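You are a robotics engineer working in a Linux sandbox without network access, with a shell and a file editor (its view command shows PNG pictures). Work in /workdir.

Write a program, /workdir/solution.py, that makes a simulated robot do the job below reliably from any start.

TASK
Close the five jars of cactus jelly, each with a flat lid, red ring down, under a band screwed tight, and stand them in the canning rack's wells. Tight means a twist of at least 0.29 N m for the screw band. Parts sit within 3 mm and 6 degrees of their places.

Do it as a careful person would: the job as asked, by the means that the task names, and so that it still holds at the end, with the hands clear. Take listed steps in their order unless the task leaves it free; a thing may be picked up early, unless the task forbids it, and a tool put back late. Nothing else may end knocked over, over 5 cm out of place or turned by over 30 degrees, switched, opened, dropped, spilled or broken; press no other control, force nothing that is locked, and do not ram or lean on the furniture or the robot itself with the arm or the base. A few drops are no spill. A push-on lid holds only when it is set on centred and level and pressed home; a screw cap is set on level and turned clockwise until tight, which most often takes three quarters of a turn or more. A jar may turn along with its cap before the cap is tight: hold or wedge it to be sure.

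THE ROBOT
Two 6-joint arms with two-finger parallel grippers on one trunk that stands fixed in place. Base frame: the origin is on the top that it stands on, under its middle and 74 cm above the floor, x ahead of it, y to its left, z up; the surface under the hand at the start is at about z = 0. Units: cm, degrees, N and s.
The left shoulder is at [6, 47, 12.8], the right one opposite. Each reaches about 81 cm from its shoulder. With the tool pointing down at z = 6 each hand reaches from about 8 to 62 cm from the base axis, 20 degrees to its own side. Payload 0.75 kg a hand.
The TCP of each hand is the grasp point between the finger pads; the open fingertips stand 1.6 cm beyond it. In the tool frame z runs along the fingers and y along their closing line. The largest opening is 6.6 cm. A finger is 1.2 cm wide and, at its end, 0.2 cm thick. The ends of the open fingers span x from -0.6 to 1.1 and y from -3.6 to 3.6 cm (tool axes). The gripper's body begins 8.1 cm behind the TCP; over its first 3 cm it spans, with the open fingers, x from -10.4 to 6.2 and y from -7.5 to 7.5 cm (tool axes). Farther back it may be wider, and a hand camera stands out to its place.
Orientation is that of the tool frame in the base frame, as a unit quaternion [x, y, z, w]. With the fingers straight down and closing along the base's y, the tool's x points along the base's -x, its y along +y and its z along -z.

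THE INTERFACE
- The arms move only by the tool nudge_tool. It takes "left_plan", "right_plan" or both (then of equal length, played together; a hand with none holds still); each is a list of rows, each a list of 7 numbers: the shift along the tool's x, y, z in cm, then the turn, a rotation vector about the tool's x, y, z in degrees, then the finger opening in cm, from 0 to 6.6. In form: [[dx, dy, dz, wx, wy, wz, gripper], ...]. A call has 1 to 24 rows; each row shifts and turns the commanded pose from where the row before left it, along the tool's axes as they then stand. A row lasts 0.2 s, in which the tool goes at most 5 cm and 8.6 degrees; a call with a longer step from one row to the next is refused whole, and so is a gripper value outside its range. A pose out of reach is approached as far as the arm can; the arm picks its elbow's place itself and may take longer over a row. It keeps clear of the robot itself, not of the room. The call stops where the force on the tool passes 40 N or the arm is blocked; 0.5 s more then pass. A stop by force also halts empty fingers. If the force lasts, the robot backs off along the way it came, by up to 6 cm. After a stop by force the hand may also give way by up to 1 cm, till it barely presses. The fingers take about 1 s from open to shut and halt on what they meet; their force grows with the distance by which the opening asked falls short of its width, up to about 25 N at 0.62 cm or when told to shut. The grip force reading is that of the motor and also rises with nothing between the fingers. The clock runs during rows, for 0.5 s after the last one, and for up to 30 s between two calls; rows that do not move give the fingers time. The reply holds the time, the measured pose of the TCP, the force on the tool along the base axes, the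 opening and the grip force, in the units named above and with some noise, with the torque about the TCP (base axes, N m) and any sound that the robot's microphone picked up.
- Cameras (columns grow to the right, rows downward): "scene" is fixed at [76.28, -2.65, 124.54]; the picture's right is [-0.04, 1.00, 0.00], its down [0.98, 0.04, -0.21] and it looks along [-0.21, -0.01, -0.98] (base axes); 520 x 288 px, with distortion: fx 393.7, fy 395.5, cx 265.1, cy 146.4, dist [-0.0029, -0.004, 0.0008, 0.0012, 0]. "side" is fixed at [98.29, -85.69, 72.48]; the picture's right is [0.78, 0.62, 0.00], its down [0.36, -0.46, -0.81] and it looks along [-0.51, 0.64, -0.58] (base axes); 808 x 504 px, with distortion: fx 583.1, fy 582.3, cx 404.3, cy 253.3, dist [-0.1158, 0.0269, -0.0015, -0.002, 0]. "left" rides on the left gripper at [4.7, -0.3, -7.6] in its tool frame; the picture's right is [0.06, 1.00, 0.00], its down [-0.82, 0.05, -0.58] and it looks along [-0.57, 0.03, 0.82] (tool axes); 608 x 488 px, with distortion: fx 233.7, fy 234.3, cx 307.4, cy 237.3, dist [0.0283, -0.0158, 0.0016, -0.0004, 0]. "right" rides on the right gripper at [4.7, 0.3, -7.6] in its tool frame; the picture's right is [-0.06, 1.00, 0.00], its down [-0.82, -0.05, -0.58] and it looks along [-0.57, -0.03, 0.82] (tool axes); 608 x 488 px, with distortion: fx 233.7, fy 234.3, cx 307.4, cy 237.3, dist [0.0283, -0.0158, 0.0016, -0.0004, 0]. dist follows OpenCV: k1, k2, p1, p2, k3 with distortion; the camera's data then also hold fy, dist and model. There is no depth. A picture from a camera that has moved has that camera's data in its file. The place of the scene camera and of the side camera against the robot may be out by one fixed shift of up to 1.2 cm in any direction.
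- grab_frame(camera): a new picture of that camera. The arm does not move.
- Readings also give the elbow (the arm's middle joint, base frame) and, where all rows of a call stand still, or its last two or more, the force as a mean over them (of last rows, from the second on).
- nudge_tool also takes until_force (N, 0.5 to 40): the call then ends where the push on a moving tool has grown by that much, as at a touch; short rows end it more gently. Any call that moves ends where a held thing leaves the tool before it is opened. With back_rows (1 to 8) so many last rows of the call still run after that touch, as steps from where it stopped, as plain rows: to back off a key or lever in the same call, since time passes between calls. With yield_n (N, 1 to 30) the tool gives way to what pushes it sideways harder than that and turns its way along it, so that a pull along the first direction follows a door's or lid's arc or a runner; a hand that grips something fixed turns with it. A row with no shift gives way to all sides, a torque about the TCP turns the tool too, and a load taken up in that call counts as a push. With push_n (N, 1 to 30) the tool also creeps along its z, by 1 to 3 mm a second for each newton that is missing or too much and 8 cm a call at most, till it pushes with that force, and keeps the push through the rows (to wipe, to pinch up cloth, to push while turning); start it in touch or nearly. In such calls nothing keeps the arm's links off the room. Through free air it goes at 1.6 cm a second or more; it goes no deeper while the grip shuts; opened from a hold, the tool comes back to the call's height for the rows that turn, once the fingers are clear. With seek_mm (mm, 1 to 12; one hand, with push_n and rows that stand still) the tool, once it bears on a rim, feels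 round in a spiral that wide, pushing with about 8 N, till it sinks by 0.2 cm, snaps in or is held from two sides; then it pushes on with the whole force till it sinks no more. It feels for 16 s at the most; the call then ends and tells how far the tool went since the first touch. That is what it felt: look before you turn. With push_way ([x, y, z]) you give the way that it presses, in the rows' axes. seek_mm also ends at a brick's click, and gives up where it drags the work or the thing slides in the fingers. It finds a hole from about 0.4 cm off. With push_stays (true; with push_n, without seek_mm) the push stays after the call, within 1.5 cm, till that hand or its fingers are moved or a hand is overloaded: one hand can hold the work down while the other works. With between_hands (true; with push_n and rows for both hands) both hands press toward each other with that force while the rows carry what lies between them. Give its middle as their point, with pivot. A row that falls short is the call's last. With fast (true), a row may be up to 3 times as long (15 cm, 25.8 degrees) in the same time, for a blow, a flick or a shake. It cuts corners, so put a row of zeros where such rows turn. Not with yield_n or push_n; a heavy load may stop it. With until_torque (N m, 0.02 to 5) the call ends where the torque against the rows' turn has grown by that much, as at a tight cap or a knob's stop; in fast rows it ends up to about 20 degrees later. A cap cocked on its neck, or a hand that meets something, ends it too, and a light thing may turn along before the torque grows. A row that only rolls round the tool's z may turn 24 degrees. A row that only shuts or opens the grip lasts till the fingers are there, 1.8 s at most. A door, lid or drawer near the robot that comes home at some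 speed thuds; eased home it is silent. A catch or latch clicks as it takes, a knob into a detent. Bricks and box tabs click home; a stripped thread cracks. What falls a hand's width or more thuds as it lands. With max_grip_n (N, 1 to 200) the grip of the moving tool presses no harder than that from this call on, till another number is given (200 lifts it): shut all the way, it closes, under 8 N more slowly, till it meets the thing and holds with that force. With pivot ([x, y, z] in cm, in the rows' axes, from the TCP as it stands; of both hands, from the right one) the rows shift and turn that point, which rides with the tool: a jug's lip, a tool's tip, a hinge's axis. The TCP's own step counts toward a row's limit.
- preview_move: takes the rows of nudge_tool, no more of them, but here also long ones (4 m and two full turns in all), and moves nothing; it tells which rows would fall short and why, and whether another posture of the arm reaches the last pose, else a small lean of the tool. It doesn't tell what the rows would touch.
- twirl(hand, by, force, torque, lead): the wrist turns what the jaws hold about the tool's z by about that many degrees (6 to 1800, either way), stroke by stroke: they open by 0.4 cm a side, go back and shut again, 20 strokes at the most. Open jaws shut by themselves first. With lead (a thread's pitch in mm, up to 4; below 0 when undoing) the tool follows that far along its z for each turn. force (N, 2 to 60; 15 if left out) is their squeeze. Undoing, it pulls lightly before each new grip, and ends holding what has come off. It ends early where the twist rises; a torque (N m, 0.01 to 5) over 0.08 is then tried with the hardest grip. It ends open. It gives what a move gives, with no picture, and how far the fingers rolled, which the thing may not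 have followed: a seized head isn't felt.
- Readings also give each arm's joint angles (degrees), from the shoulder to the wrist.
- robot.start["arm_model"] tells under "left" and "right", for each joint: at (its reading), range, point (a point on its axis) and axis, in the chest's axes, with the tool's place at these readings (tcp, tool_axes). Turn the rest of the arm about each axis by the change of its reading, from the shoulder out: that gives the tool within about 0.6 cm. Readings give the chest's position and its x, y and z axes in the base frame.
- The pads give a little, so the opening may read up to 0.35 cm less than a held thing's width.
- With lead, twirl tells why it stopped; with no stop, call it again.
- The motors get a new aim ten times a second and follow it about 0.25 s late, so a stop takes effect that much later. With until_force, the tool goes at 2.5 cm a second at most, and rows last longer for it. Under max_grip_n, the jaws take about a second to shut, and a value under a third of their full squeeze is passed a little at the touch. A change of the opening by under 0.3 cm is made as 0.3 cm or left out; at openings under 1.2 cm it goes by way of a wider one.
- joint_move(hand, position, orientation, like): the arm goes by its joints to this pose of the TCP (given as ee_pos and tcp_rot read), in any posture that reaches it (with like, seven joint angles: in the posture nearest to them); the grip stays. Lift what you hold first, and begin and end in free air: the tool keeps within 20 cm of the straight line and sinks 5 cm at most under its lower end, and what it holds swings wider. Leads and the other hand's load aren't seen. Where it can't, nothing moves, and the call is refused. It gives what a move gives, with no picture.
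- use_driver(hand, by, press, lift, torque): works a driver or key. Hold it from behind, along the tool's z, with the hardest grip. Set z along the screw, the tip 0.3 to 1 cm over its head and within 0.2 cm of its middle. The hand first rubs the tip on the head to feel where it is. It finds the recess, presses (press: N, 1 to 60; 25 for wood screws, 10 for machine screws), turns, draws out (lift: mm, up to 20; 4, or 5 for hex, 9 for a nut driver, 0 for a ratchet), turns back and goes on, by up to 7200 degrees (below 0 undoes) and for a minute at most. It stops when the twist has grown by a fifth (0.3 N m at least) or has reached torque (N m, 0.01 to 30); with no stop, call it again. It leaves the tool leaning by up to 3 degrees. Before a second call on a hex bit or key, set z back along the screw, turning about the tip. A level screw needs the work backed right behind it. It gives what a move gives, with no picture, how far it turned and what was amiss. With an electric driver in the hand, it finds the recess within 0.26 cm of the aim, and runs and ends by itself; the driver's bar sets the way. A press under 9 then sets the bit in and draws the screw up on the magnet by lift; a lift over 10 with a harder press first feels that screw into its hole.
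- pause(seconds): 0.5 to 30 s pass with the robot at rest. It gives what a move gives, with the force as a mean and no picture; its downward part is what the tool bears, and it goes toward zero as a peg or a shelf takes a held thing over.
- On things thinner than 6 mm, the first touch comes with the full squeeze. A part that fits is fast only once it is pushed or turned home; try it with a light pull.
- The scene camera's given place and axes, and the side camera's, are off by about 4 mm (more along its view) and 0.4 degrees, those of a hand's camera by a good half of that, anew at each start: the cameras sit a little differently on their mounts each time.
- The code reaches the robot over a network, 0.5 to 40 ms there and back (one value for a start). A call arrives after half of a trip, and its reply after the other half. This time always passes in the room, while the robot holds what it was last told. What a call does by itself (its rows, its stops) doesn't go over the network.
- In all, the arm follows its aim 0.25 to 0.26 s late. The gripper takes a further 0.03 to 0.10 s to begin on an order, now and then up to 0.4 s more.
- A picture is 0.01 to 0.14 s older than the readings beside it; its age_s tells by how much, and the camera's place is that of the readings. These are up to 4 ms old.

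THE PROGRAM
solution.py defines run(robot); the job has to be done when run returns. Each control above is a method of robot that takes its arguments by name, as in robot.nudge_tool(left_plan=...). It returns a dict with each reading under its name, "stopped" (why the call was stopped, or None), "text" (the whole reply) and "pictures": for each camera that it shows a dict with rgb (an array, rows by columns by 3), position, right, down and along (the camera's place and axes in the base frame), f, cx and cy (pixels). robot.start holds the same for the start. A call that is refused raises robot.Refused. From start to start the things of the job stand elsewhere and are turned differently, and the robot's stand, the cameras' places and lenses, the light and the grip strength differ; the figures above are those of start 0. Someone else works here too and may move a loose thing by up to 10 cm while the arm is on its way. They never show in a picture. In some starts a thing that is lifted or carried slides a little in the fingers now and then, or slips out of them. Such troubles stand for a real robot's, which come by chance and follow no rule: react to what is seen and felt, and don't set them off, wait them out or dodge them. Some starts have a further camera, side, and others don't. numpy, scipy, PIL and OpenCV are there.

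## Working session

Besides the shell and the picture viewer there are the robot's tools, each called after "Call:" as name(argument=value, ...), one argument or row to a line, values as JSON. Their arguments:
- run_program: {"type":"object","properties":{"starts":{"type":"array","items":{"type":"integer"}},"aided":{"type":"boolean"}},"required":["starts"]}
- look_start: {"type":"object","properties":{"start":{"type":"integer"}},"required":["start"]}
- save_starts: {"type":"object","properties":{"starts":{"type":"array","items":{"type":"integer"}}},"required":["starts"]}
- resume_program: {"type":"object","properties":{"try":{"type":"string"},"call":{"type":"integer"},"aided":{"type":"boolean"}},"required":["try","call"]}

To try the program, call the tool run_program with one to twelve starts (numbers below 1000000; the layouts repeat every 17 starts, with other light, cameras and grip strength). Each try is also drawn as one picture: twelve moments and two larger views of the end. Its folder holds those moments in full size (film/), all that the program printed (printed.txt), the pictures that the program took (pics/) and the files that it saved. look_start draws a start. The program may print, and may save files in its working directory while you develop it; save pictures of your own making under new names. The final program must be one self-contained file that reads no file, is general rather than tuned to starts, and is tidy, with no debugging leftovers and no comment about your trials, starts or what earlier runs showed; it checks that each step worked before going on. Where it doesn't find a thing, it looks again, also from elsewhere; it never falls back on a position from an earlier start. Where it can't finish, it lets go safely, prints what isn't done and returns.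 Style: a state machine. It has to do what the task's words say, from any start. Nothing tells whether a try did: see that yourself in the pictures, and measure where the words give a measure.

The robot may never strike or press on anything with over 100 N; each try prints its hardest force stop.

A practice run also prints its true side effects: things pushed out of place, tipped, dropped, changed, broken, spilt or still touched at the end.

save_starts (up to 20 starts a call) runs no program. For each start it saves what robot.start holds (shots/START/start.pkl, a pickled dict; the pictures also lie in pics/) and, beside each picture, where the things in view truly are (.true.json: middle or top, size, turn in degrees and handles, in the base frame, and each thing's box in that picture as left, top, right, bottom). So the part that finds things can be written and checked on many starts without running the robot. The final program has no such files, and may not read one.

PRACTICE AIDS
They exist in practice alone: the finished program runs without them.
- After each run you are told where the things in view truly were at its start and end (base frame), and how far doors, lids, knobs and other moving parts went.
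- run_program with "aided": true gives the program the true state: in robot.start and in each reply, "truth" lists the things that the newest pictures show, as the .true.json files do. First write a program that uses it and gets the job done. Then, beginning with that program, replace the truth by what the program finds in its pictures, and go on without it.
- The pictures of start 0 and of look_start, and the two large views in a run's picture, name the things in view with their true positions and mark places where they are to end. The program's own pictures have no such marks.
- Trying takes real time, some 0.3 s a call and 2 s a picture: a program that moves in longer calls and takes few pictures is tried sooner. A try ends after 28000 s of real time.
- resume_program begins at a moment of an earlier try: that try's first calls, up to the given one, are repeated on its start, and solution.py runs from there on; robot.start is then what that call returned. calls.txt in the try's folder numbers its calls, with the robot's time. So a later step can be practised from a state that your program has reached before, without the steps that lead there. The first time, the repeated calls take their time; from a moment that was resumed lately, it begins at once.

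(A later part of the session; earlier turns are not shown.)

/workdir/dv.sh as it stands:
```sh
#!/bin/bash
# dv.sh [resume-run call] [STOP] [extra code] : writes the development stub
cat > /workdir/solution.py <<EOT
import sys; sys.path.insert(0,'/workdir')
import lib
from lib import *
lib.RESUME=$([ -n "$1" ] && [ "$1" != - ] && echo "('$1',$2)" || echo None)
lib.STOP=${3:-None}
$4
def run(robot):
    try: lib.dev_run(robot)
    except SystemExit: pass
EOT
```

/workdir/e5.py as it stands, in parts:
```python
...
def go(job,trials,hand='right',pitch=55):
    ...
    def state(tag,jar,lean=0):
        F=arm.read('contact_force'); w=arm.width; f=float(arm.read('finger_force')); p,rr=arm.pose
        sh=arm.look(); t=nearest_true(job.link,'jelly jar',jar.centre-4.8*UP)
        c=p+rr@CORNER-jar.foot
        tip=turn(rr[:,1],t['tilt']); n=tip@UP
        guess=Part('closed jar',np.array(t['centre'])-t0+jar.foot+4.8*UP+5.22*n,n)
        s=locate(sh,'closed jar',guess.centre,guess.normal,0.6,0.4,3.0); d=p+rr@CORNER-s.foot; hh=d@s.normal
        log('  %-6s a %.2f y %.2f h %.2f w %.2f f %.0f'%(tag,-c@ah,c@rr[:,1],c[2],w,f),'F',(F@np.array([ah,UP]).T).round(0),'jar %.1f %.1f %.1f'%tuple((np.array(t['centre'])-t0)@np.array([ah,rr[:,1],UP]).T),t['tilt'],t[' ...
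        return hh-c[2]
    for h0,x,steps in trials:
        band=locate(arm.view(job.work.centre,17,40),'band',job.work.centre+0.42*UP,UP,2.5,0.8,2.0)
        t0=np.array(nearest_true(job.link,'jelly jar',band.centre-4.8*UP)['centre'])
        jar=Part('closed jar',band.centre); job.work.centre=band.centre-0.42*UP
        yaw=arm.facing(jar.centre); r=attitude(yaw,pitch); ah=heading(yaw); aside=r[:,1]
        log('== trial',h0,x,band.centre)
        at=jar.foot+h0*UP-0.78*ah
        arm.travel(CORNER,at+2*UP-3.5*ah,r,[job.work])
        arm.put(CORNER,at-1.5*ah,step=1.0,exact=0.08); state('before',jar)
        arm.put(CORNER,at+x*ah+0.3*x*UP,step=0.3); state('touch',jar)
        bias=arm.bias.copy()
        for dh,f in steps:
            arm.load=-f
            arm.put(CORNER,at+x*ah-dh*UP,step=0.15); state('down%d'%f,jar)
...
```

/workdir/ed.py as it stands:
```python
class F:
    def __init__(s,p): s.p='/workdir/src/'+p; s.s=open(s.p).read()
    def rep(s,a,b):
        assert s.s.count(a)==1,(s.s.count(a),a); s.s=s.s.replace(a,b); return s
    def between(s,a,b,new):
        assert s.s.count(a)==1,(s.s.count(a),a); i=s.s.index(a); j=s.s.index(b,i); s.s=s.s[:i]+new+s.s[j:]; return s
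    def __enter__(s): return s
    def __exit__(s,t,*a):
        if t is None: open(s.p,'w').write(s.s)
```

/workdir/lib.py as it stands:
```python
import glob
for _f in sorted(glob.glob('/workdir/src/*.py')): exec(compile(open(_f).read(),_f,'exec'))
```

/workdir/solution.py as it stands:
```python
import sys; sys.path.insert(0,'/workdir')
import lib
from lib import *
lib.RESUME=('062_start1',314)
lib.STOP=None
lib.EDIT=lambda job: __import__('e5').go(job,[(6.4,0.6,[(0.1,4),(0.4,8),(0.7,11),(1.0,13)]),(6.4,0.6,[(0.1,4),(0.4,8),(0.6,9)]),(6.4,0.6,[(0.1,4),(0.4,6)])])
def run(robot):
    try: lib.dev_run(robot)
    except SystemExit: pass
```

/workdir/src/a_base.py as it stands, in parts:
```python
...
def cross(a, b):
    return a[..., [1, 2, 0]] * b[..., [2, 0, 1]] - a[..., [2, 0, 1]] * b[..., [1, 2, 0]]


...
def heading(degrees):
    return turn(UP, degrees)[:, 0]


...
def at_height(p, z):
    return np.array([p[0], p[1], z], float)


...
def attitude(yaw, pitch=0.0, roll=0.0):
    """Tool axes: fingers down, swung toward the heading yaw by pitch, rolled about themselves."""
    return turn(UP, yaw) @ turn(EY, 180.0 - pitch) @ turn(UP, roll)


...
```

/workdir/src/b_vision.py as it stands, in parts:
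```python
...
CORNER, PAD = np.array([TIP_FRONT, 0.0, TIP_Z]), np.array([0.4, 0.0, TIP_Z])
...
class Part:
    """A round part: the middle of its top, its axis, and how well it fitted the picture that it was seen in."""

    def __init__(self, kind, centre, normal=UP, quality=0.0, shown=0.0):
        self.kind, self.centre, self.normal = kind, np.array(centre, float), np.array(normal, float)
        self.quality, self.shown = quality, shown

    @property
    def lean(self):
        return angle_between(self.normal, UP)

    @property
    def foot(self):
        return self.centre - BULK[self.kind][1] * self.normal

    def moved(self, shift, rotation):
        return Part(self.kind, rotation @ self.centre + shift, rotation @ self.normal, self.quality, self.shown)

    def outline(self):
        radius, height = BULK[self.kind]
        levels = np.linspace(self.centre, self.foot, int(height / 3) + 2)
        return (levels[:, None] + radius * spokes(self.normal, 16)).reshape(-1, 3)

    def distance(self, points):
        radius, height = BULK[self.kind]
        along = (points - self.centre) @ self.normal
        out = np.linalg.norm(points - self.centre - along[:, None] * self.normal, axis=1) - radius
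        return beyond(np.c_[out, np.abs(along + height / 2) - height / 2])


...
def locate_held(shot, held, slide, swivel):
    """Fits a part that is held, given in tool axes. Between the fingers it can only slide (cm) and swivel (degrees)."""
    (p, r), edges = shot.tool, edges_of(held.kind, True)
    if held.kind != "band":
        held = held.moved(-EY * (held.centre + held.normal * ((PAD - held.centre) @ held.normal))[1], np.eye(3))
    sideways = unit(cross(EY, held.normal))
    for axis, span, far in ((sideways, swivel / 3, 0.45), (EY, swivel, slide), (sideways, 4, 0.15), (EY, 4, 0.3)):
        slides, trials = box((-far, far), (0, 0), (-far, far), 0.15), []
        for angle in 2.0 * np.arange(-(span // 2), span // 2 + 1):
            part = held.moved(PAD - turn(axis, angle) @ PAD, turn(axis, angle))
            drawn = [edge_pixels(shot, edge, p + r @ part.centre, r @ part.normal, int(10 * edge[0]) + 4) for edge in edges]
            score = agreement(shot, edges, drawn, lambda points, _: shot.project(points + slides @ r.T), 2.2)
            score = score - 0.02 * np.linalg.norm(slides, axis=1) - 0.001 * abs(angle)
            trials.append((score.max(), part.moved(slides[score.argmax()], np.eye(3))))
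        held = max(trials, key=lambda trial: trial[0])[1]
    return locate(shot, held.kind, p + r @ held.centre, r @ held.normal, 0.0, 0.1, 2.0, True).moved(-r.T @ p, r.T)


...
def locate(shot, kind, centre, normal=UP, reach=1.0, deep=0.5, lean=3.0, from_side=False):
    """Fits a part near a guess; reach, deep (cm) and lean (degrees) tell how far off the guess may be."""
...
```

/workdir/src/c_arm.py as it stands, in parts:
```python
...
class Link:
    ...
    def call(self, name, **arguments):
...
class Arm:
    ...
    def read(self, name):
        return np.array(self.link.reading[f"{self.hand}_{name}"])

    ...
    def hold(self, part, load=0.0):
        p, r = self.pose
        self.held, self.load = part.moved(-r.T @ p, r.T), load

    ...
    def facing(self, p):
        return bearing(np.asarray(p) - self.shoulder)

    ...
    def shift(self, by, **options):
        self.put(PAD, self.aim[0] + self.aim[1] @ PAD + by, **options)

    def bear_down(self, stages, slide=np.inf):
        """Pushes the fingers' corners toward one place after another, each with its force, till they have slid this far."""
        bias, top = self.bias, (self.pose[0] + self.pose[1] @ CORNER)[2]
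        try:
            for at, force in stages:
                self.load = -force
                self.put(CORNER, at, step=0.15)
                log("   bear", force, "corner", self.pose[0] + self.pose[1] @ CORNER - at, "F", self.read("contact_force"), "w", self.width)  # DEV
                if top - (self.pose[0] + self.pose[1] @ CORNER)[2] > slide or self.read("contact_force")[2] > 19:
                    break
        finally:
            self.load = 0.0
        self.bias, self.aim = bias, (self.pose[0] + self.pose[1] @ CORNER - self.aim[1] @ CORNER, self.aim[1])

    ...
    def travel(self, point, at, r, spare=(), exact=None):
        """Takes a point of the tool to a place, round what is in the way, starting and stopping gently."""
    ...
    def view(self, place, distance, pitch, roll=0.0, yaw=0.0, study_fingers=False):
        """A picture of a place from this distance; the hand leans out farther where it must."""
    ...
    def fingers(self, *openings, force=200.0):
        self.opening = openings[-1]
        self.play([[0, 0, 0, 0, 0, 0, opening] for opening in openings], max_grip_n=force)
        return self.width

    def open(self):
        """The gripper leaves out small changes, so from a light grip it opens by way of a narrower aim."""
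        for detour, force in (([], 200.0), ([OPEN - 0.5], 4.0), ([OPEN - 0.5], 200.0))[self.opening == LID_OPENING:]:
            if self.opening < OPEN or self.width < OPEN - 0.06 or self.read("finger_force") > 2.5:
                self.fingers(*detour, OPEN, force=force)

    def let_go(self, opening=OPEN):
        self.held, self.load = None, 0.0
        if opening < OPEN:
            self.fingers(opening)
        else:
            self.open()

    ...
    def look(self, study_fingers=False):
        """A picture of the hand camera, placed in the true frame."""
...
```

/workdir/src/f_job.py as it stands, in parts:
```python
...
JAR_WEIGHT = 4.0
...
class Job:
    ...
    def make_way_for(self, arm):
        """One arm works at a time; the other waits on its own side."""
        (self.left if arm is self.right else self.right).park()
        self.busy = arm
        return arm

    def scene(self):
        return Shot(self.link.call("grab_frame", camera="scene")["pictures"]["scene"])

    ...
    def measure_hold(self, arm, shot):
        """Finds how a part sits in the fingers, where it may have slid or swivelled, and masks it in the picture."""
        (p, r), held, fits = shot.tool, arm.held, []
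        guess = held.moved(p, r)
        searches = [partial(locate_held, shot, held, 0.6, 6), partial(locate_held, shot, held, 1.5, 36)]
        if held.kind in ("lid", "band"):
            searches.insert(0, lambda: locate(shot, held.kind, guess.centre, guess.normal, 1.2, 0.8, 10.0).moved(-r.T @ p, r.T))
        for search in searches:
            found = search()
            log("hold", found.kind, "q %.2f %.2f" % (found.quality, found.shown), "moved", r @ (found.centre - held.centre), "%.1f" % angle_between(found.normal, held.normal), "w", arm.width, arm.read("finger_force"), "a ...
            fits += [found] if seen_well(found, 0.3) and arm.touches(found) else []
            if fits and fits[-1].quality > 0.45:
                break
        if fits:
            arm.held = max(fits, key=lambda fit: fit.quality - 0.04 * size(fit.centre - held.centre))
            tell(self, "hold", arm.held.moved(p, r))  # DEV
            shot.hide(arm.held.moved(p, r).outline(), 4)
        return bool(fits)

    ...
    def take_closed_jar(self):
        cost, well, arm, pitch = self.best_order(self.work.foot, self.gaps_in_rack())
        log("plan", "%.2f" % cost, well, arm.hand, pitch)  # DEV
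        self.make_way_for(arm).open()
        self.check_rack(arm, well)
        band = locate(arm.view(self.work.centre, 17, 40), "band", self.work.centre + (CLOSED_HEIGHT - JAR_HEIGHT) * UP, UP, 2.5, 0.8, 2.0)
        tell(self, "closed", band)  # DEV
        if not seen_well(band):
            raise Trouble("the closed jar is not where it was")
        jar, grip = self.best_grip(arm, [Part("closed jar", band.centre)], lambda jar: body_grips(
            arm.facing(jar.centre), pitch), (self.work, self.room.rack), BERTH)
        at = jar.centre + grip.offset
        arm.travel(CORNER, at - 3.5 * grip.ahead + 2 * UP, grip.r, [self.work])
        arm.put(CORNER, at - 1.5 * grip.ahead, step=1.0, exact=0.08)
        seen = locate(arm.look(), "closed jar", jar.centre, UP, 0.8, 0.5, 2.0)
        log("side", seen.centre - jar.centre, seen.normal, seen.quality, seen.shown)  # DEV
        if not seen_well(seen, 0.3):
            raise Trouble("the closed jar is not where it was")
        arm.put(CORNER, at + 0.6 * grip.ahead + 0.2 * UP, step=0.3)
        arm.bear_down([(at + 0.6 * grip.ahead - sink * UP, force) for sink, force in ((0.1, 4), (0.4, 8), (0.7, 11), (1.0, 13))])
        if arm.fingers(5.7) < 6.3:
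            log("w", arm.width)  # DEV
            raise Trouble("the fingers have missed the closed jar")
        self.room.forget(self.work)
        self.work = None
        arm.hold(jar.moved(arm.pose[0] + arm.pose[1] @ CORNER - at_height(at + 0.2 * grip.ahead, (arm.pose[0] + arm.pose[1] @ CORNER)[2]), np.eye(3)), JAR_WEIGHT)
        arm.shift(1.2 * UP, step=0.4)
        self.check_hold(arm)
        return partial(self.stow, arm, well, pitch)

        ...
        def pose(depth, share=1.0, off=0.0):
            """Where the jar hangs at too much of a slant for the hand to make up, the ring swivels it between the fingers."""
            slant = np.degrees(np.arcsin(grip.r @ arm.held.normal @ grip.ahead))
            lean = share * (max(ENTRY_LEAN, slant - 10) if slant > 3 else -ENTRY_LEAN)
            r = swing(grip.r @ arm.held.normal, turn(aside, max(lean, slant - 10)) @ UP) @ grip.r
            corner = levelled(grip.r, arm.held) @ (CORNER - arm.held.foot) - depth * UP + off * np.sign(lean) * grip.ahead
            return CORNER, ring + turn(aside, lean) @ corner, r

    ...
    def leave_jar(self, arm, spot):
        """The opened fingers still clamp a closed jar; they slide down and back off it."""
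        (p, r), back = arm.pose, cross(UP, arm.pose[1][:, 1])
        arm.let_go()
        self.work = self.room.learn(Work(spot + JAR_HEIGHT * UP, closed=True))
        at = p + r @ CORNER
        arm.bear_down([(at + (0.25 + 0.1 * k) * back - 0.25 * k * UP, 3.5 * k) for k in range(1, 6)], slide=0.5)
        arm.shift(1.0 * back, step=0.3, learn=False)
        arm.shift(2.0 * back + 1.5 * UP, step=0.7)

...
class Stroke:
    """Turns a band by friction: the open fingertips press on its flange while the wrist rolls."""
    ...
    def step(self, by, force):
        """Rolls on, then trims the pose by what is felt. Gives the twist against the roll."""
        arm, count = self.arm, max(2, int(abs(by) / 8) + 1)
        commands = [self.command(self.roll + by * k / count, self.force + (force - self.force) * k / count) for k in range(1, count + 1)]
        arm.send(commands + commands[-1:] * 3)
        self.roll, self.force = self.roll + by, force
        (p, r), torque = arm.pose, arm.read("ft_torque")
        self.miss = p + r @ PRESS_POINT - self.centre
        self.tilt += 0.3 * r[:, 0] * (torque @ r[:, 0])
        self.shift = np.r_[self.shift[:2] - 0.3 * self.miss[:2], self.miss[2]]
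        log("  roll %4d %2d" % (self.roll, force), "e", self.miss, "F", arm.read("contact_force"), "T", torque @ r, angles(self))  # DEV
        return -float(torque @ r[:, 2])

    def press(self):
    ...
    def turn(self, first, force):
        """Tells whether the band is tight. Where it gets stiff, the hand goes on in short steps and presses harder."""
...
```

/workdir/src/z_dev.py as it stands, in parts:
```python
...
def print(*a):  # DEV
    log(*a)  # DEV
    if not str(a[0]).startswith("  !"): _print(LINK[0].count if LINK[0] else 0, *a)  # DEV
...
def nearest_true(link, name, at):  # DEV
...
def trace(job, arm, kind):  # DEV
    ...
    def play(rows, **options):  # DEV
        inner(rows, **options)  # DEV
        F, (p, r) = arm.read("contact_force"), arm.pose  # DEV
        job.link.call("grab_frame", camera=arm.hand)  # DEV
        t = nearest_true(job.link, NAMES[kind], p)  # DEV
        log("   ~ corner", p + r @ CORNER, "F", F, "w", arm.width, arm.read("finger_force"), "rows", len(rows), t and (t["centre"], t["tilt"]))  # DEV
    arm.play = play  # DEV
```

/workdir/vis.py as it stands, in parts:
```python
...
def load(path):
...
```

View /workdir/w/a.png

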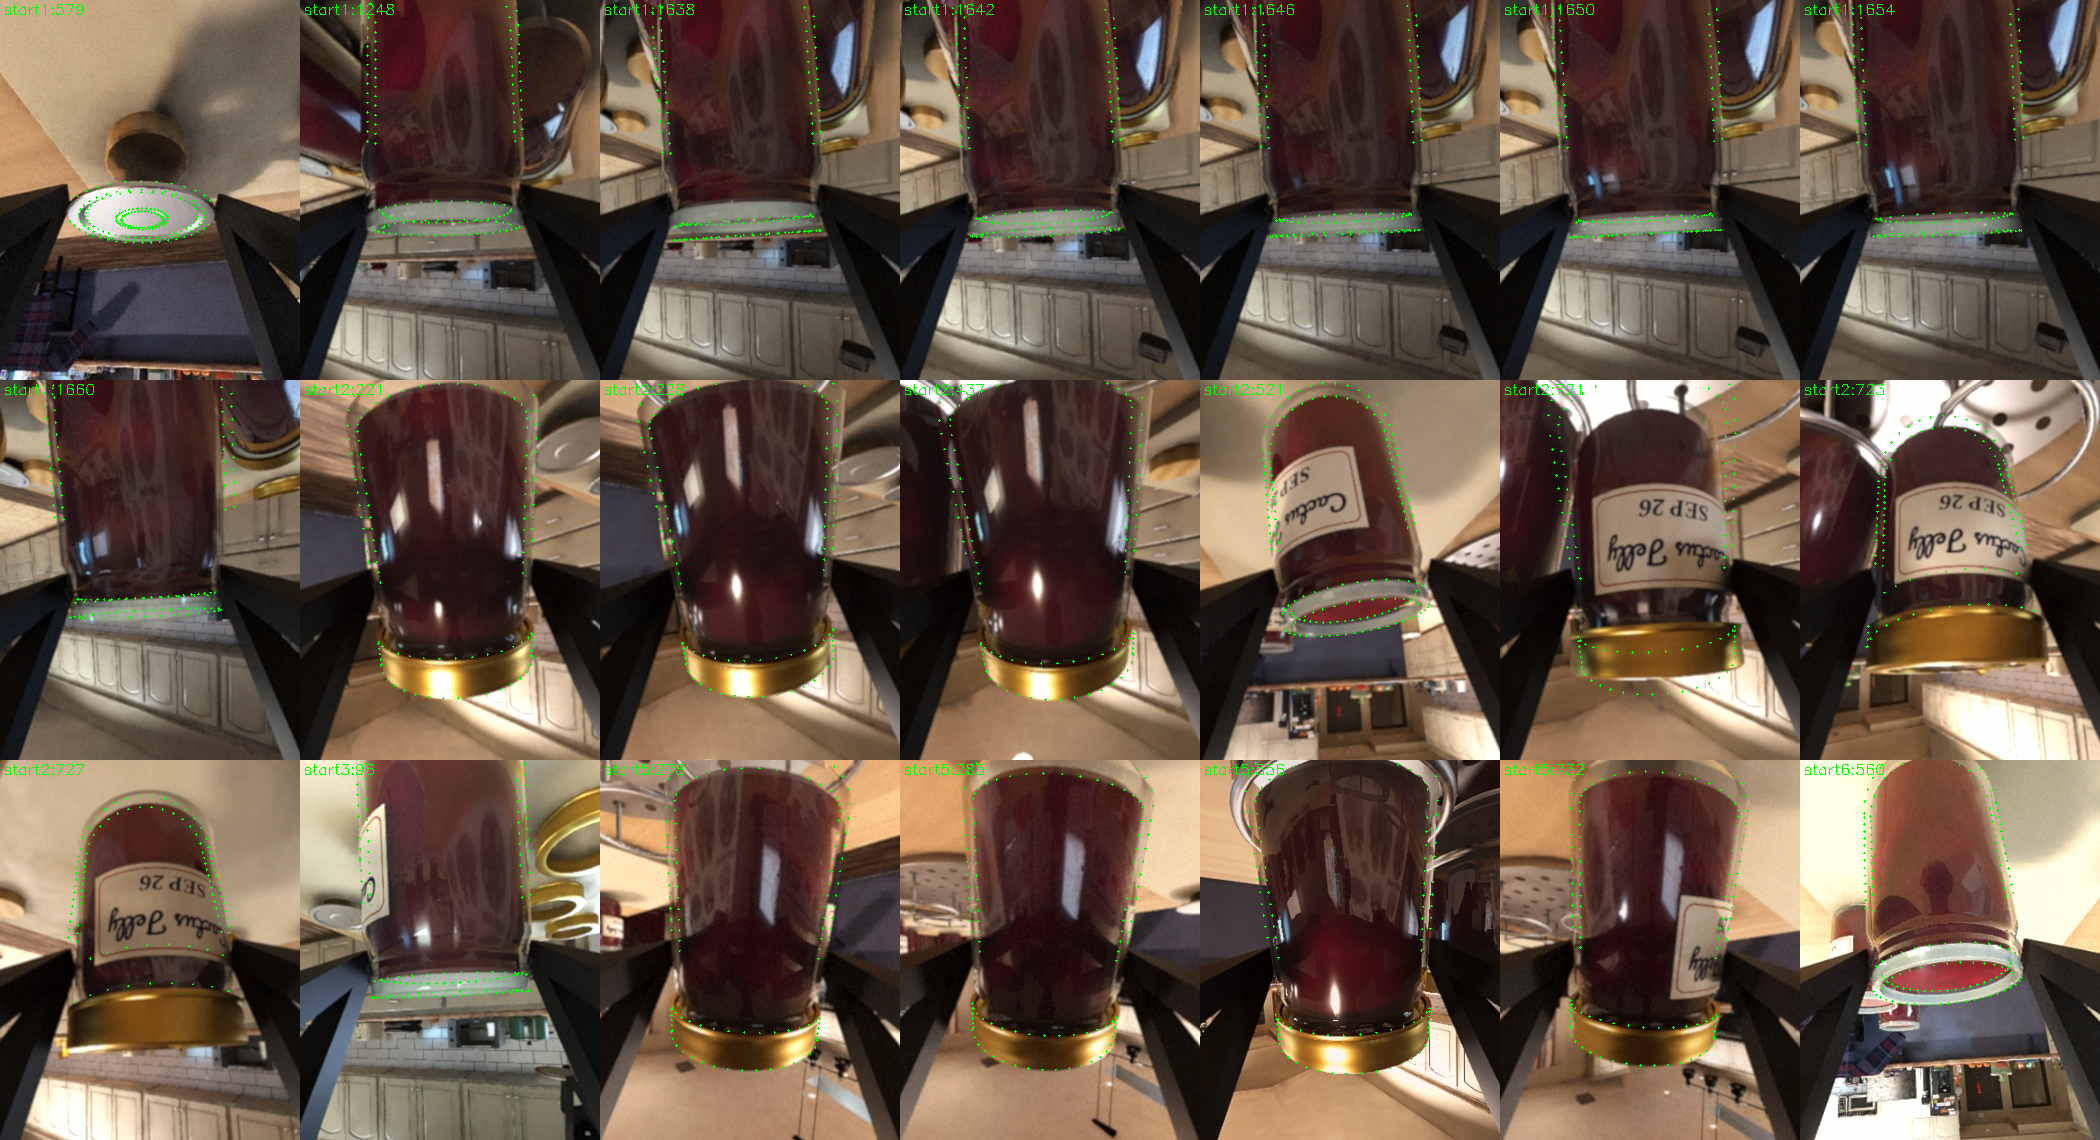

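```bash
cd /workdir && python - <<'EOF'
from ed import F
with F('b_vision.py') as f:
    f.rep("for axis, span, far in ((sideways, swivel / 3, 0.45), (EY, swivel, slide), (sideways, 4, 0.15), (EY, 4, 0.3)):","for axis, span, far in ((EY, swivel, slide), (sideways, swivel / 3, 0.45), (EY, swivel / 2, slide / 2), (sideways, 4, 0.15)):")
with F('f_job.py') as f:
    f.rep("        arm.hold(jar.moved(arm.pose[0] + arm.pose[1] @ CORNER - at_height(at + 0.2 * grip.ahead, (arm.pose[0] + arm.pose[1] @ CORNER)[2]), np.eye(3)), JAR_WEIGHT)\n","        arm.hold(jar.moved(at_height(arm.corner - at - 0.15 * grip.ahead, 0.0), np.eye(3)), JAR_WEIGHT)\n")
    f.rep("(p, r), back = arm.pose, cross(UP, arm.pose[1][:, 1])\n        arm.let_go()","at, back = arm.corner, cross(UP, arm.pose[1][:, 1])\n        arm.let_go()")
    f.rep("        at = p + r @ CORNER\n","")
with F('c_arm.py') as f:
    f.rep('''    @property
    def width(self):''','''    @property
    def corner(self):
        return self.pose[0] + self.pose[1] @ CORNER

    @property
    def width(self):''')
    f.s=f.s.replace("(self.pose[0] + self.pose[1] @ CORNER)[2]","self.corner[2]").replace("self.pose[0] + self.pose[1] @ CORNER - ","self.corner - ")
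with F('z_dev.py') as f:
    f.rep("t and (t[\"centre\"], t[\"tilt\"]))","t and (t[\"centre\"], t[\"tilt\"]), [u[\"centre\"] for u in job.link.truth if \"rack\" in u[\"name\"]])")
EOF
./dv.sh 062_start1 314 "lambda job,name: name=='next_step'" "lib.HALT=True
def edit(job):
    LINK[0]=job.link; trace(job,job.right,'jar'); trace(job,job.left,'jar')
lib.EDIT=edit"; cat solution.py; grep -n "^314" runs/062_start1/log.txt
```

```text
import sys; sys.path.insert(0,'/workdir')
import lib
from lib import *
lib.RESUME=('062_start1',314)
lib.STOP=lambda job,name: name=='next_step'
lib.HALT=True
def edit(job):
    LINK[0]=job.link; trace(job,job.right,'jar'); trace(job,job.left,'jar')
lib.EDIT=edit
def run(robot):
    try: lib.dev_run(robot)
    except SystemExit: pass
152:314 work shows band off 0.05 rise 0.35 lean 0.3
153:314 top band [39.65 10.38 11.13] lean 0.3 q 0.79 1.00 | true [39.5, 10.5, 10.2] d [ 0.16 -0.12  0.1 ] tilt 0
154:314 == take_closed_jar t 481 real 723
155:314 plan 0.34 0 right 55.0
```

Call:
resume_program(
  try="062_start1",
  call=314,
  aided=true,
)

```text
start 1: the program ran to its end; ended at 514 s after 33 calls; force stops 0; side effects: none; picture: runs/068_start1/film.png
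truly, at the start (base frame, cm): canning rack middle [51.0, -10.0, 1.9], turned 90.0 degrees; jelly jar middle [47.8, -53.2, 5.8], turned 123.0 degrees; flat lid middle [63.2, 10.9, 2.4], turned 89.0 degrees; jelly jar middle [63.3, -47.1, 5.8], turned 151.0 degrees; flat lid middle [63.4, 21.3, 2.4], turned 89.0 degrees; jelly jar middle [51.7, -39.6, 5.8], turned 93.0 degrees; flat lid middle [63.6, 31.7, 2.4], turned 89.0 degrees; jelly jar middle [37.9, -53.9, 5.8], turned -5.0 degrees; flat lid middle [63.8, 42.1, 2.4], turned 89.0 degrees; jelly jar middle [36.1, -38.5, 5.8], turned 103.0 degrees; flat lid middle [52.3, 16.4, 2.4], turned 89.0 degrees; screw band middle [39.3, 8.8, 1.8], turned 162.0 degrees; screw band middle [36.3, 21.0, 1.8], turned -144.0 degrees; screw band middle [41.6, 32.2, 1.8], turned 89.0 degrees; screw band middle [42.0, 47.5, 1.7], turned -160.0 degrees; screw band middle [52.7, 37.2, 1.8], turned 89.0 degrees
truly, at the end (base frame, cm): canning rack middle [51.0, -10.0, 1.9], turned 90.0 degrees; jelly jar middle [47.8, -53.2, 5.8], turned 123.0 degrees; flat lid middle [63.2, 10.9, 2.4], turned 89.0 degrees; jelly jar middle [63.3, -47.1, 5.8], turned 151.0 degrees; flat lid middle [63.4, 21.3, 2.4], turned 89.0 degrees; jelly jar middle [42.6, 15.6, 4.5], turned 146.0 degrees; flat lid middle [63.6, 31.7, 2.4], turned 89.0 degrees; jelly jar middle [37.9, -53.9, 5.8], turned -5.0 degrees; flat lid middle [63.9, 42.1, 2.4], turned 89.0 degrees; jelly jar middle [36.1, -38.5, 5.8], turned 103.0 degrees; flat lid middle [45.1, 19.8, 4.7], turned 129.0 degrees; screw band middle [49.7, 25.6, 1.8], turned -172.0 degrees; screw band middle [44.8, 19.4, 4.7], turned 131.0 degrees; screw band middle [41.6, 32.3, 1.8], turned 89.0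 degrees; screw band middle [42.0, 47.6, 1.7], turned -160.0 degrees; screw band middle [52.8, 37.2, 1.8], turned 89.0 degrees
347 Trouble: stopped in row 1 (right hand): the held thing left the tool
```

```bash
cd /workdir && cut -c1-210 runs/068_start1/log.txt
```

```text
314 == take_closed_jar t 481 real 687
314 plan 0.10 0 right 60.0
316    ~ corner [36.35 47.01 23.36] F [ 5.5 -0.6  2.9] w 6.59 0.0 rows 15 ([39.5, 10.5, 5.8], 0) [[51.0, -10.0, 1.9]]
318    ~ corner [ 54.39 -16.99  13.18] F [-7.6 -4.  -1.1] w 6.59 0.1 rows 15 ([36.1, -38.5, 5.8], 0) [[51.0, -10.0, 1.9]]
319 well 0 [ 57.7  -15.32   3.65] moved [0.1  0.03 0.  ] own [ 0.03  0.01 -0.15] {0: 0.57, 1: 0.76, 2: 0.63}
321    ~ corner [38.21  7.66 18.4 ] F [-5.2 -8.6 -3.4] w 6.59 0.1 rows 13 ([39.5, 10.5, 5.8], 0) [[51.0, -10.0, 1.9]]
322 closed band [39.44 10.01 11.3 ] lean 1.2 q 0.69 1.00 | true [39.5, 10.5, 10.2] d [-0.07 -0.5   0.27] tilt 0
324    ~ corner [37.17  6.28  9.67] F [ 4.   9.3 -2.2] w 6.59 0.1 rows 13 ([39.5, 10.5, 5.8], 0) [[51.0, -10.0, 1.9]]
326    ~ corner [38.23  8.19  7.7 ] F [-4.5 -8.3  0.6] w 6.59 0.1 rows 4 ([39.5, 10.5, 5.8], 0) [[51.0, -10.0, 1.9]]
328    ~ corner [38.33  8.1   7.59] F [ 1.5  0.8 -1.1] w 6.59 0.0 rows 1 ([39.5, 10.5, 5.8], 0) [[51.0, -10.0, 1.9]]
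330    ~ corner [38.34  8.03  7.63] F [ 0.4  3.5 -3.7] w 6.59 0.0 rows 1 ([39.5, 10.5, 5.8], 0) [[51.0, -10.0, 1.9]]
331 side [ 0.12  0.18 -0.07] [ 0.   -0.01  1.  ] 0.6104651162790697 1.0
333    ~ corner [39.32  9.83  8.17] F [ -5.6 -11.6   2.7] w 6.59 0.0 rows 8 ([39.7, 10.8, 6.0], 4) [[51.0, -10.0, 1.9]]
335    ~ corner [39.46 10.12  8.2 ] F [-4.6 -9.7  7.1] w 6.59 0.1 rows 5 ([39.8, 11.0, 6.1], 6) [[51.0, -10.0, 1.9]]
335    bear 4 corner [0.12 0.26 0.62] F [-4.6 -9.7  7.1] w 6.59
337    ~ corner [39.29  9.85  7.65] F [-2.2 -2.  14.4] w 6.61 0.1 rows 8 ([39.7, 10.8, 5.9], 3) [[51.0, -10.0, 1.9]]
337    bear 8 corner [-0.06 -0.01  0.37] F [-2.2 -2.  14.4] w 6.61
339    ~ corner [39.41 10.05  7.57] F [ -8.4 -13.5  16.9] w 6.61 0.5 rows 6 ([39.8, 11.0, 6.0], 5) [[51.0, -10.0, 1.9]]
339    bear 11 corner [0.07 0.2  0.6 ] F [ -8.4 -13.5  16.9] w 6.61
341    ~ corner [39.31  9.9   7.2 ] F [-4.2 -8.8 21.3] w 6.61 1.3 rows 8 ([39.7, 10.9, 5.9], 2) [[51.0, -10.0, 1.9]]
341    bear 13 corner [-0.03  0.04  0.52] F [-4.2 -8.8 21.3] w 6.61
343    ~ corner [39.28  9.88  7.15] F [-5.9 -8.6 21. ] w 6.57 31.1 rows 1 ([39.7, 10.9, 5.9], 2) [[51.0, -10.0, 1.9]]
345    ~ corner [39.37  9.76  8.03] F [ 0.9  0.3 -9.7] w 6.42 26.0 rows 6 ([39.7, 10.7, 6.4], 18) [[51.0, -10.0, 1.9]]
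346 hold closed jar q 0.35 0.96 moved [ 0.4   0.98 -0.41] 10.6 w 6.42 26.0 ahead/up [1.76 3.73] True
346 hold closed jar q 0.41 0.96 moved [ 0.62  0.99 -0.45] 12.4 w 6.42 26.0 ahead/up [1.88 3.69] True
346 hold closed jar [40.44 11.38 11.72] lean 13.6 q 0.41 0.96 | true [40.4, 11.9, 10.6] d [-0.07 -0.68  0.31] tilt 18
346 == stow t 513 real 754
347   ! stop 347 ['right_ee_pos: [38.87, 9.23, 10.85]', 'right_contact_force: [0.6, 1.3, 0.7]', 'right_gripper_width: 5.7', 'right_elbow: [16.7, -28.61, 34.79]', "right joints allow a turn about the tool's z of
347 Trouble: stopped in row 1 (right hand): the held thing left the tool
```

```bash
cd /workdir && python - <<'EOF'
import json,glob
import numpy as np
for s in range(17):
    T=json.load(open(glob.glob('shots/%d/pics/*scene.true.json'%s)[0]))
    T=T if isinstance(T,list) else T.get('things',T)
    if s==0: print([ (t['name'],t.get('size')) for t in T][:8])
    r=[t for t in T if 'rack' in t['name']][0]; c=np.array(r['centre'][:2])
    a=np.radians(np.arange(0,360,5)); W=c+8.33*np.c_[np.cos(a),np.sin(a)]
    d=np.minimum(np.linalg.norm(W-[6,47],axis=1),np.linalg.norm(W-[6,-47],axis=1))
    print(s,c,'R %.0f L %.0f worst %.1f'%(np.linalg.norm(c-[6,-47]),np.linalg.norm(c-[6,47]),d.max()),end=' | ')
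EOF
cat > e6.py <<'EOF'
from lib import *
def go(job,trials):
    LINK[0]=job.link
    def state(tag):
        F=arm.read('contact_force'); w=arm.width; f=float(arm.read('finger_force')); p,rr=arm.pose
        sh=arm.look(); t=nearest_true(job.link,'jelly jar',jar.centre-4.8*UP)
        c=p+rr@G-jar.foot
        log('  %-6s a %.2f y %.2f h %.2f w %.2f f %.0f'%(tag,c@ah,c@rr[:,1],c[2],w,f),'F',(F@np.array([ah,rr[:,1],UP]).T).round(0),'jar %.1f %.1f %.1f'%tuple((np.array(t['centre'])-t0)@np.array([ah,rr[:,1],UP]).T),t['tilt'],t['yaw'])
    for hand,pitch,d,low in trials:
        arm=job.make_way_for(getattr(job,hand)); arm.open()
        band=locate(arm.view(job.work.centre,17,40),'band',job.work.centre+0.42*UP,UP,2.5,0.8,2.0)
        t0=np.array(nearest_true(job.link,'jelly jar',band.centre-4.8*UP)['centre'])
        jar=Part('closed jar',band.centre); job.work.centre=band.centre-0.42*UP
        yaw=arm.facing(jar.centre); r=attitude(yaw,pitch); ah=heading(yaw)
        G=np.array([0.88+0.2*d,0,1.56-d]); drop=(r@(G-[0.88,0,1.56]))[2]
        log('== trial',hand,pitch,d,low,band.centre,'drop %.1f'%drop)
        arm.travel(G,jar.centre+(drop+2.5)*UP,r,[job.work],exact=0.1)
        s=locate(arm.look(),'band',jar.centre,UP,1.0,0.5,2.0); log('   close look',s.centre-jar.centre,'q %.2f %.2f'%(s.quality,s.shown))
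        if s.quality>0.4: jar=Part('closed jar',s.centre)
        arm.put(G,jar.centre+(drop+0.5)*UP,step=0.6,exact=0.05); state('over')
        for h in (11,10,9.3,8.7,low):
            arm.put(G,jar.foot+h*UP,step=0.3); state('down')
        arm.fingers(5.0); state('shut'); arm.hold(jar,4.0)
        try:
            arm.shift(2*UP,step=0.5); state('lift')
            arm.shift(-5*ah,step=2.5); arm.shift(5*ah,step=2.5); job.link.call('pause',seconds=5); state('wait')
            arm.shift(-2*UP,step=0.4,learn=False); arm.load=0; arm.shift(0*UP,learn=False); state('set')
        except Trouble as t:
            log('Trouble',t); break
        arm.let_go(); state('open')
        arm.shift(2*UP,step=0.4); state('up'); arm.shift((drop+2)*UP,step=0.8); state('clear')
    raise SystemExit
EOF
./dv.sh 062_start1 314 None "lib.HALT=True
lib.EDIT=lambda job: __import__('e6').go(job,[('left',30,5.0,8.2),('left',45,5.0,8.2),('right',55,5.0,8.4)])"
```

```text
[('canning rack', [24.8, 24.8, 3.8]), ('jelly jar', [6.8, 6.8, 9.6]), ('flat lid', [6.7, 6.7, 0.4]), ('jelly jar', [6.8, 6.8, 9.6]), ('flat lid', [6.7, 6.7, 0.4]), ('jelly jar', [6.8, 6.8, 9.6]), ('flat lid', [6.7, 6.7, 0.4]), ('jelly jar', [6.8, 6.8, 9.6])]
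0 [45.5 -4. ] R 58 L 65 worst 66.2 | 1 [ 51. -10.] R 58 L 73 worst 66.6 | 2 [55.5 -9. ] R 62 L 75 worst 70.7 | 3 [52.1 -4.1] R 63 L 69 worst 71.0 | 4 [48.2 -8.7] R 57 L 70 worst 65.3 | 5 [ 48.9 -11.1] R 56 L 72 worst 64.3 | 6 [50.8 -7.8] R 60 L 71 worst 67.9 | 7 [ 49.3 -11.5] R 56 L 73 worst 64.3 | 8 [54.5 -9.8] R 61 L 75 worst 69.4 | 9 [44.7 -3.4] R 58 L 64 worst 65.9 | 10 [ 54.2 -10.1] R 61 L 75 worst 69.0 | 11 [ 53.7 -10.9] R 60 L 75 worst 68.1 | 12 [50.8 -9.2] R 59 L 72 worst 66.9 | 13 [57.1 -9.4] R 63 L 76 worst 71.8 | 14 [52.3 -9.3] R 60 L 73 worst 68.0 | 15 [47.9 -4.5] R 60 L 66 worst 67.7 | 16 [ 48.7 -11.3] R 56 L 72 worst 64.0 | 
```

Call:
resume_program(
  try="062_start1",
  call=314,
  aided=true,
)

```text
start 1: the program crashed; ended at 563 s after 82 calls; force stops 0; side effects: none; picture: runs/069_start1/film.png
truly, at the start (base frame, cm): canning rack middle [51.0, -10.0, 1.9], turned 90.0 degrees; jelly jar middle [47.8, -53.2, 5.8], turned 123.0 degrees; flat lid middle [63.2, 10.9, 2.4], turned 89.0 degrees; jelly jar middle [63.3, -47.1, 5.8], turned 151.0 degrees; flat lid middle [63.4, 21.3, 2.4], turned 89.0 degrees; jelly jar middle [51.7, -39.6, 5.8], turned 93.0 degrees; flat lid middle [63.6, 31.7, 2.4], turned 89.0 degrees; jelly jar middle [37.9, -53.9, 5.8], turned -5.0 degrees; flat lid middle [63.8, 42.1, 2.4], turned 89.0 degrees; jelly jar middle [36.1, -38.5, 5.8], turned 103.0 degrees; flat lid middle [52.3, 16.4, 2.4], turned 89.0 degrees; screw band middle [39.3, 8.8, 1.8], turned 162.0 degrees; screw band middle [36.3, 21.0, 1.8], turned -144.0 degrees; screw band middle [41.6, 32.2, 1.8], turned 89.0 degrees; screw band middle [42.0, 47.5, 1.7], turned -160.0 degrees; screw band middle [52.7, 37.2, 1.8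], turned 89.0 degrees
truly, at the end (base frame, cm): canning rack middle [51.0, -10.0, 1.9], turned 90.0 degrees; jelly jar middle [47.8, -53.2, 5.8], turned 123.0 degrees; flat lid middle [63.1, 10.9, 2.4], turned 89.0 degrees; jelly jar middle [63.3, -47.1, 5.8], turned 151.0 degrees; flat lid middle [63.4, 21.3, 2.4], turned 89.0 degrees; jelly jar middle [39.5, 10.5, 5.8], turned 88.0 degrees; flat lid middle [63.6, 31.7, 2.4], turned 89.0 degrees; jelly jar middle [37.9, -53.9, 5.8], turned -5.0 degrees; flat lid middle [63.9, 42.1, 2.4], turned 89.0 degrees; jelly jar middle [36.1, -38.5, 5.8], turned 103.0 degrees; flat lid middle [39.5, 10.5, 10.6], turned 66.0 degrees; screw band middle [49.7, 25.6, 1.8], turned -172.0 degrees; screw band middle [39.5, 10.5, 10.2], turned 66.0 degrees; screw band middle [41.6, 32.2, 1.8], turned 89.0 degrees; screw band middle [42.0, 47.5, 1.7], turned -160.0 degrees; screw band middle [52.8, 37.2, 1.8], turned 89.0 degrees
Traceback (most recent call last):
  File "solution.py", line 9, in run
    try: lib.dev_run(robot)
         ~~~~~~~~~~~^^^^^^^
  File "/workdir/src/z_dev.py", line 47, in dev_run
    if EDIT: state = EDIT(job) or state  # DEV
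                     ~~~~^^^^^
  File "solution.py", line 7, in <lambda>
    lib.EDIT=lambda job: __import__('e6').go(job,[('left',30,5.0,8.2),('left',45,5.0,8.2),('right',55,5.0,8.4)])
                         ~~~~~~~~~~~~~~~~~~~^^^^^^^^^^^^^^^^^^^^^^^^^^^^^^^^^^^^^^^^^^^^^^^^^^^^^^^^^^^^^^^^^^^^
  File "/workdir/e6.py", line 17, in go
    arm.travel(G,jar.centre+(drop+2.5)*UP,r,[job.work],exact=0.1)
    ~~~~~~~~~~^^^^^^^^^^^^^^^^^^^^^^^^^^^^^^^^^^^^^^^^^^^^^^^^^^^
  File "/workdir/src/c_arm.py", line 353, in travel
    self.settle(point, exact)
    ~~~~~~~~~~~^^^^^^^^^^^^^^
  File "/workdir/src/c_arm.py", line 279, in settle
    self.track([self.q + min(choices, key=lambda choice: choice[0])[1]])
    ~~~~~~~~~~^^^^^^^^^^^^^^^^^^^^^^^^^^^^^^^^^^^^^^^^^^^^^^^^^^^^^^^^^^
  File "/workdir/src/c_arm.py", line 226, in track
    self.send(commands[int(len(ways) == 1):])
    ~~~~~~~~~^^^^^^^^^^^^^^^^^^^^^^^^^^^^^^^^
  File "/workdir/src/c_arm.py", line 210, in send
    self.play(rows)
    ~~~~~~~~~^^^^^^
  File "/workdir/src/c_arm.py", line 199, in play
    raise Trouble(reply["stopped"].split(";")[0])
lib.Trouble: stopped in row 1 (right hand): the arm was blocked (upper arm on something outside)
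```

```bash
cd /workdir && cut -c1-170 runs/069_start1/log.txt
```

```text
316 == trial left 30 5.0 8.2 [39.56 10.49 11.18] drop 3.8
319    close look [ 0.07 -0.1  -0.  ] q 0.72 0.61
326   over   a -0.01 y 0.03 h 14.40 w 6.59 f 0 F [-2. -0. -1.] jar 0.0 0.0 0.0 0 88.0
328   down   a 0.01 y -0.20 h 11.11 w 6.59 f 0 F [ 1. -1.  3.] jar 0.0 0.0 0.0 0 88.0
330   down   a 0.03 y -0.11 h 10.06 w 6.59 f 0 F [1. 0. 3.] jar 0.0 0.0 0.0 0 88.0
332   down   a 0.03 y -0.01 h 9.28 w 6.59 f 0 F [ 1. -1.  3.] jar 0.0 0.0 0.0 0 88.0
334   down   a 0.06 y -0.10 h 8.81 w 6.59 f 0 F [2. 1. 2.] jar 0.0 0.0 0.0 0 88.0
336   down   a 0.06 y -0.12 h 8.22 w 6.59 f 0 F [1. 0. 2.] jar 0.0 0.0 0.0 0 88.0
338   shut   a 0.12 y -0.12 h 8.20 w 6.19 f 32 F [1. 2. 7.] jar 0.0 0.0 0.0 0 88.0
340   lift   a -0.02 y 0.01 h 10.02 w 6.19 f 32 F [  1.   1. -10.] jar -0.1 0.1 1.9 1 88.0
344   wait   a 0.13 y -0.19 h 10.32 w 6.19 f 32 F [-8.  1. -5.] jar -0.1 -0.1 2.1 1 88.0
347   set    a 0.02 y -0.18 h 8.23 w 6.19 f 32 F [ 8. -0. -3.] jar -0.1 -0.1 0.0 1 88.0
349   open   a 0.01 y -0.17 h 8.28 w 6.59 f 0 F [ 7.  0. -2.] jar -0.2 -0.1 0.0 0 88.0
351   up     a 0.13 y -0.02 h 10.45 w 6.59 f 0 F [-0. -1. -6.] jar -0.2 -0.1 0.0 0 88.0
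353   clear  a -0.02 y 0.11 h 15.98 w 6.59 f 0 F [ 1.  0. -4.] jar -0.2 -0.1 0.0 0 88.0
355 == trial left 45 5.0 8.2 [39.44 10.6  11.17] drop 2.8
358    close look [ 0.01 -0.02 -0.05] q 0.76 0.51
364   over   a -0.00 y 0.00 h 13.32 w 6.59 f 0 F [ 3. -1.  0.] jar 0.0 0.0 0.0 0 88.0
366   down   a -0.22 y -0.04 h 10.85 w 6.59 f 0 F [2. 1. 3.] jar 0.0 0.0 0.0 0 88.0
368   down   a -0.03 y -0.08 h 10.02 w 6.59 f 0 F [ 0. -0.  3.] jar 0.0 0.0 0.0 0 88.0
370   down   a 0.10 y 0.06 h 9.42 w 6.59 f 0 F [1. 1. 3.] jar 0.0 0.0 0.0 0 88.0
372   down   a 0.03 y 0.04 h 8.69 w 6.59 f 0 F [ 2. -1.  4.] jar 0.0 0.0 0.0 0 88.0
374   down   a -0.05 y -0.12 h 8.22 w 6.59 f 0 F [ 2. -2.  3.] jar 0.0 0.0 0.0 0 88.0
376   shut   a -0.04 y -0.09 h 8.21 w 6.21 f 32 F [ 1. -0.  6.] jar 0.0 0.0 0.0 0 88.0
378   lift   a -0.00 y 0.01 h 10.09 w 6.21 f 31 F [  1.  -2. -11.] jar -0.0 0.1 1.9 0 88.0
382   wait   a -0.09 y -0.07 h 10.32 w 6.21 f 32 F [-7. -1. -4.] jar -0.1 0.1 2.1 0 88.0
385   set    a 0.16 y -0.04 h 8.22 w 6.21 f 33 F [ 7. -1. -0.] jar 0.2 0.1 0.0 0 88.0
387   open   a 0.17 y 0.07 h 8.24 w 6.59 f 0 F [ 5.  1. -2.] jar 0.2 0.1 0.0 0 88.0
389   up     a 0.25 y -0.08 h 10.21 w 6.59 f 0 F [ 0. -1. -6.] jar 0.2 0.1 0.0 0 88.0
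391   clear  a -0.02 y 0.18 h 14.92 w 6.59 f 0 F [-0. -0. -5.] jar 0.2 0.1 0.0 0 88.0
394 == trial right 55 5.0 8.4 [39.48 10.06 11.31] drop 2.0
396   ! stop 396 ['right_ee_pos: [41.27, 13.94, 17.34]', 'right_contact_force: [-1.8, -1.3, -0.8]', 'right_gripper_width: 6.59', 'right_elbow: [17.99, -26.4, 32.0]', "rig
```

```bash
cd /workdir && grep -h twists runs/062_start{1,2,5,6,8}/log.txt | cut -c1-120 | head -40; grep -E "roll" runs/062_start1/log.txt | sed -n 1,48p | awk '{print $1,$3,$4,$(NF-0),$(NF-1)}' | tr '\n' ';'; cat > e7.py <<'EOF'
from lib import *
import lib
def go(job):
    LINK[0]=job.link; lib.WATCH='hand'
    arm=job.make_way_for(job.left); arm.open()
    def truth():
        job.link.call('grab_frame',camera='left')
        j,b=nearest_true(job.link,'jelly jar',jar.centre),nearest_true(job.link,'screw band',jar.centre)
        return 'jar %s %s t%s band %s %s'%(j['centre'],j['yaw'],j['tilt'],b['centre'][2],b['yaw'])
    lib.angles=lambda s:truth()
    band=locate(arm.view(job.work.centre,17,40),'band',job.work.centre+0.42*UP,UP,2.5,0.8,2.0); jar=Part('closed jar',band.centre)
    # deep grip twist
    d=5.0; yaw=arm.facing(jar.centre); G=np.array([0.88+0.2*d,0,1.56-d]); r=attitude(yaw,22,0)
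    R=lambda a:turn(UP,-a)@r
    arm.travel(G,jar.centre+6.5*UP,R(-40),[job.work],exact=0.1)
    s=locate(arm.look(),'band',jar.centre,UP,1.0,0.5,2.0); jar=Part('closed jar',s.centre)
    arm.put(G,jar.centre+4.7*UP,step=0.6,exact=0.05)
    at=jar.foot+8.0*UP
    arm.put(G,at,step=0.4); arm.fingers(5.0); log('shut',arm.width,truth())
    a=-40
    for f in (0,0,0,5,5,5,9,9,9,13,13):
        arm.load=-f; a+=7
        arm.put(G,at,R(a),spin_step=1.5,learn=False)
        T=arm.read('ft_torque'); F=arm.read('contact_force'); p,rr=arm.pose
        log('twist f',f,'a',a,'T',T,'about axis %.2f'%(T+cross(p-at,F)/100)[2],'F',F,'w',arm.width,'e',p+rr@G-at,truth())
    arm.load=0; arm.put(G,at,learn=False); arm.let_go(); arm.shift(6*UP,step=0.6)
    band=locate(arm.view(job.work.centre,15,20),'band',job.work.centre+0.42*UP,UP,2.5,0.8,2.0)
    st=Stroke(arm,band,job.free_twists); st.press()
    for f in (18,18,24,28,28,28,32,32,32,35,35,35): st.step(10,f)
    st.step(0,0.0)
    raise SystemExit
EOF
./dv.sh 062_start1 314 None "lib.HALT=True
lib.EDIT=lambda job: __import__('e7').go(job)"
```

```text
191 twists [] 0.14211430095875888
225 twists [0.14 0.25 0.21 0.21 0.24 0.18 0.26 0.22 0.24 0.26] 0.14211430095875888
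257 twists [0.19 0.19 0.26 0.27 0.31 0.24 0.25 0.25 0.21 0.13] 0.14211430095875888
282 twists [0.14 0.26 0.24 0.37 0.24 0.18] 0.14211430095875888
311 twists [0.21 0.28 0.28 0.23 0.32 0.27 0.32 0.27 0.33 0.29] 0.14211430095875888
967 twists [] 0.12632267538073785
1008 twists [0.2  0.26 0.24 0.25 0.21 0.26 0.24] 0.12632267538073785
1032 twists [0.19 0.21 0.26 0.29 0.23 0.26 0.23 0.22 0.3  0.24] 0.12632267538073785
1056 twists [0.18 0.29 0.29 0.26 0.25 0.25 0.36 0.3  0.31 0.32] 0.12632267538073785
1389 twists [] 0.13639747144993905
1417 twists [0.15 0.23 0.14 0.18] 0.13639747144993905
1433 twists [0.14] 0.13639747144993905
1468 twists [] 0.13639747144993905
1498 twists [0.16 0.28 0.39 0.28 0.3  0.29 0.26 0.35 0.15 0.17] 0.13639747144993905
1527 twists [0.22 0.2  0.27 0.26 0.3  0.29 0.3  0.27 0.26 0.32] 0.13639747144993905
1555 twists [0.2  0.26 0.25 0.3  0.23 0.26 0.31 0.34 0.29 0.29] 0.13639747144993905
176 twists [] 0.10658280538586032
201 twists [0.23 0.48 0.54 0.5 ] 0.10658280538586032
384 twists [] 0.11064650693979405
411 twists [0.26 0.55 0.53 0.58] 0.11064650693979405
662 twists [] 0.11561588793379658
691 twists [0.22 0.23 0.46 0.46] 0.11561588793379658
191 twists [] 0.1306344320654882
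218 twists [0.33 0.39 0.49 0.6 ] 0.1306344320654882
500 twists [] 0.1306344320654882
526 twists [0.16 0.53 0.57 0.55] 0.1306344320654882
690 twists [] 0.13050599287330406
714 twists [0.19 0.49 0.46 0.55] 0.13050599287330406
876 twists [0.36 0.4  0.44 0.47] 0.13050599287330406
952 twists [0.18 0.46 0.45 0.59] 0.13050599287330406
1031 twists [0.33 0.47 0.46 0.22] 0.13050599287330406
1097 twists [0.27 0.36 0.44] 0.13050599287330406
1115 twists [0.33 0.44 0.46 0.4 ] 0.13050599287330406
207 twists [] 0.1606583138116625
230 twists [0.18 0.26 0.12] 0.1606583138116625
252 twists [0.27 0.43 0.47 0.41] 0.1606583138116625
408 twists [] 0.15554032392441827
431 twists [0.25 0.44] 0.15554032392441827
453 twists [0.26 0.49 0.5  0.53] 0.15554032392441827
665 twists [] 0.1455674542558968
177 -162 8 0.01] 0.08;178 -162 18 0.05] 0.15;179 -132 18 -0.16] 0.16;180 -102 18 -0.13] 0.02;181 -72 18 -0.11] -0.03;182 -42 18 -0.15] 0.06;183 -12 18 -0.13] -0.01;184 18 18 -0.15] -0.08;185 48 18 -0.15] 0.27;186 78 18 -0.16] 0.22;187 108 18 -0.13] 0.2;188 138 18 -0.16] 0.21;189 160 18 -0.11] 0.08;190 160 0 -0.07] 0.;205 -162 8 0.03] 0.21;206 -162 18 0.01] 0.28;207 -132 18 -0.17] 0.17;208 -102 18 -0.14] 0.04;209 -72 18 -0.15] -0.04;210 -42 18 -0.14] -0.01;211 -12 18 -0.26] -0.13;212 18 18 ] -0.2;213 48 18 -0.26] 0.14;214 78 18 -0.28] 0.1;215 88 28 -0.39] 0.14;216 98 28 -0.35] 0.25;217 108 28 -0.35] 0.22;218 118 28 -0.38] 0.2;219 128 28 -0.32] 0.23;220 138 28 ] -0.4;221 148 28 -0.36] 0.12;222 158 28 -0.38] 0.29;223 160 28 ] -0.4;224 160 0 -0.03] -0.06;241 -162 8 -0.05] 0.24;242 -162 18 0.11] 0.19;243 -132 18 -0.28] 0.1;244 -122 28 -0.31] 0.04;245 -112 28 -0.25] 0.16;246 -82 18 -0.33] 0.02;247 -72 28 -0.33] -0.01;248 -62 28 ] -0.4;249 -52 28 -0.41] -0.08;250 -42 28 -0.45] -0.02;251 -32 28 -0.38] -0.11;252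 -22 28 -0.39] -0.09;253 -12 28 -0.39] 0.07;254 -2 28 -0.35] -0.11;
```

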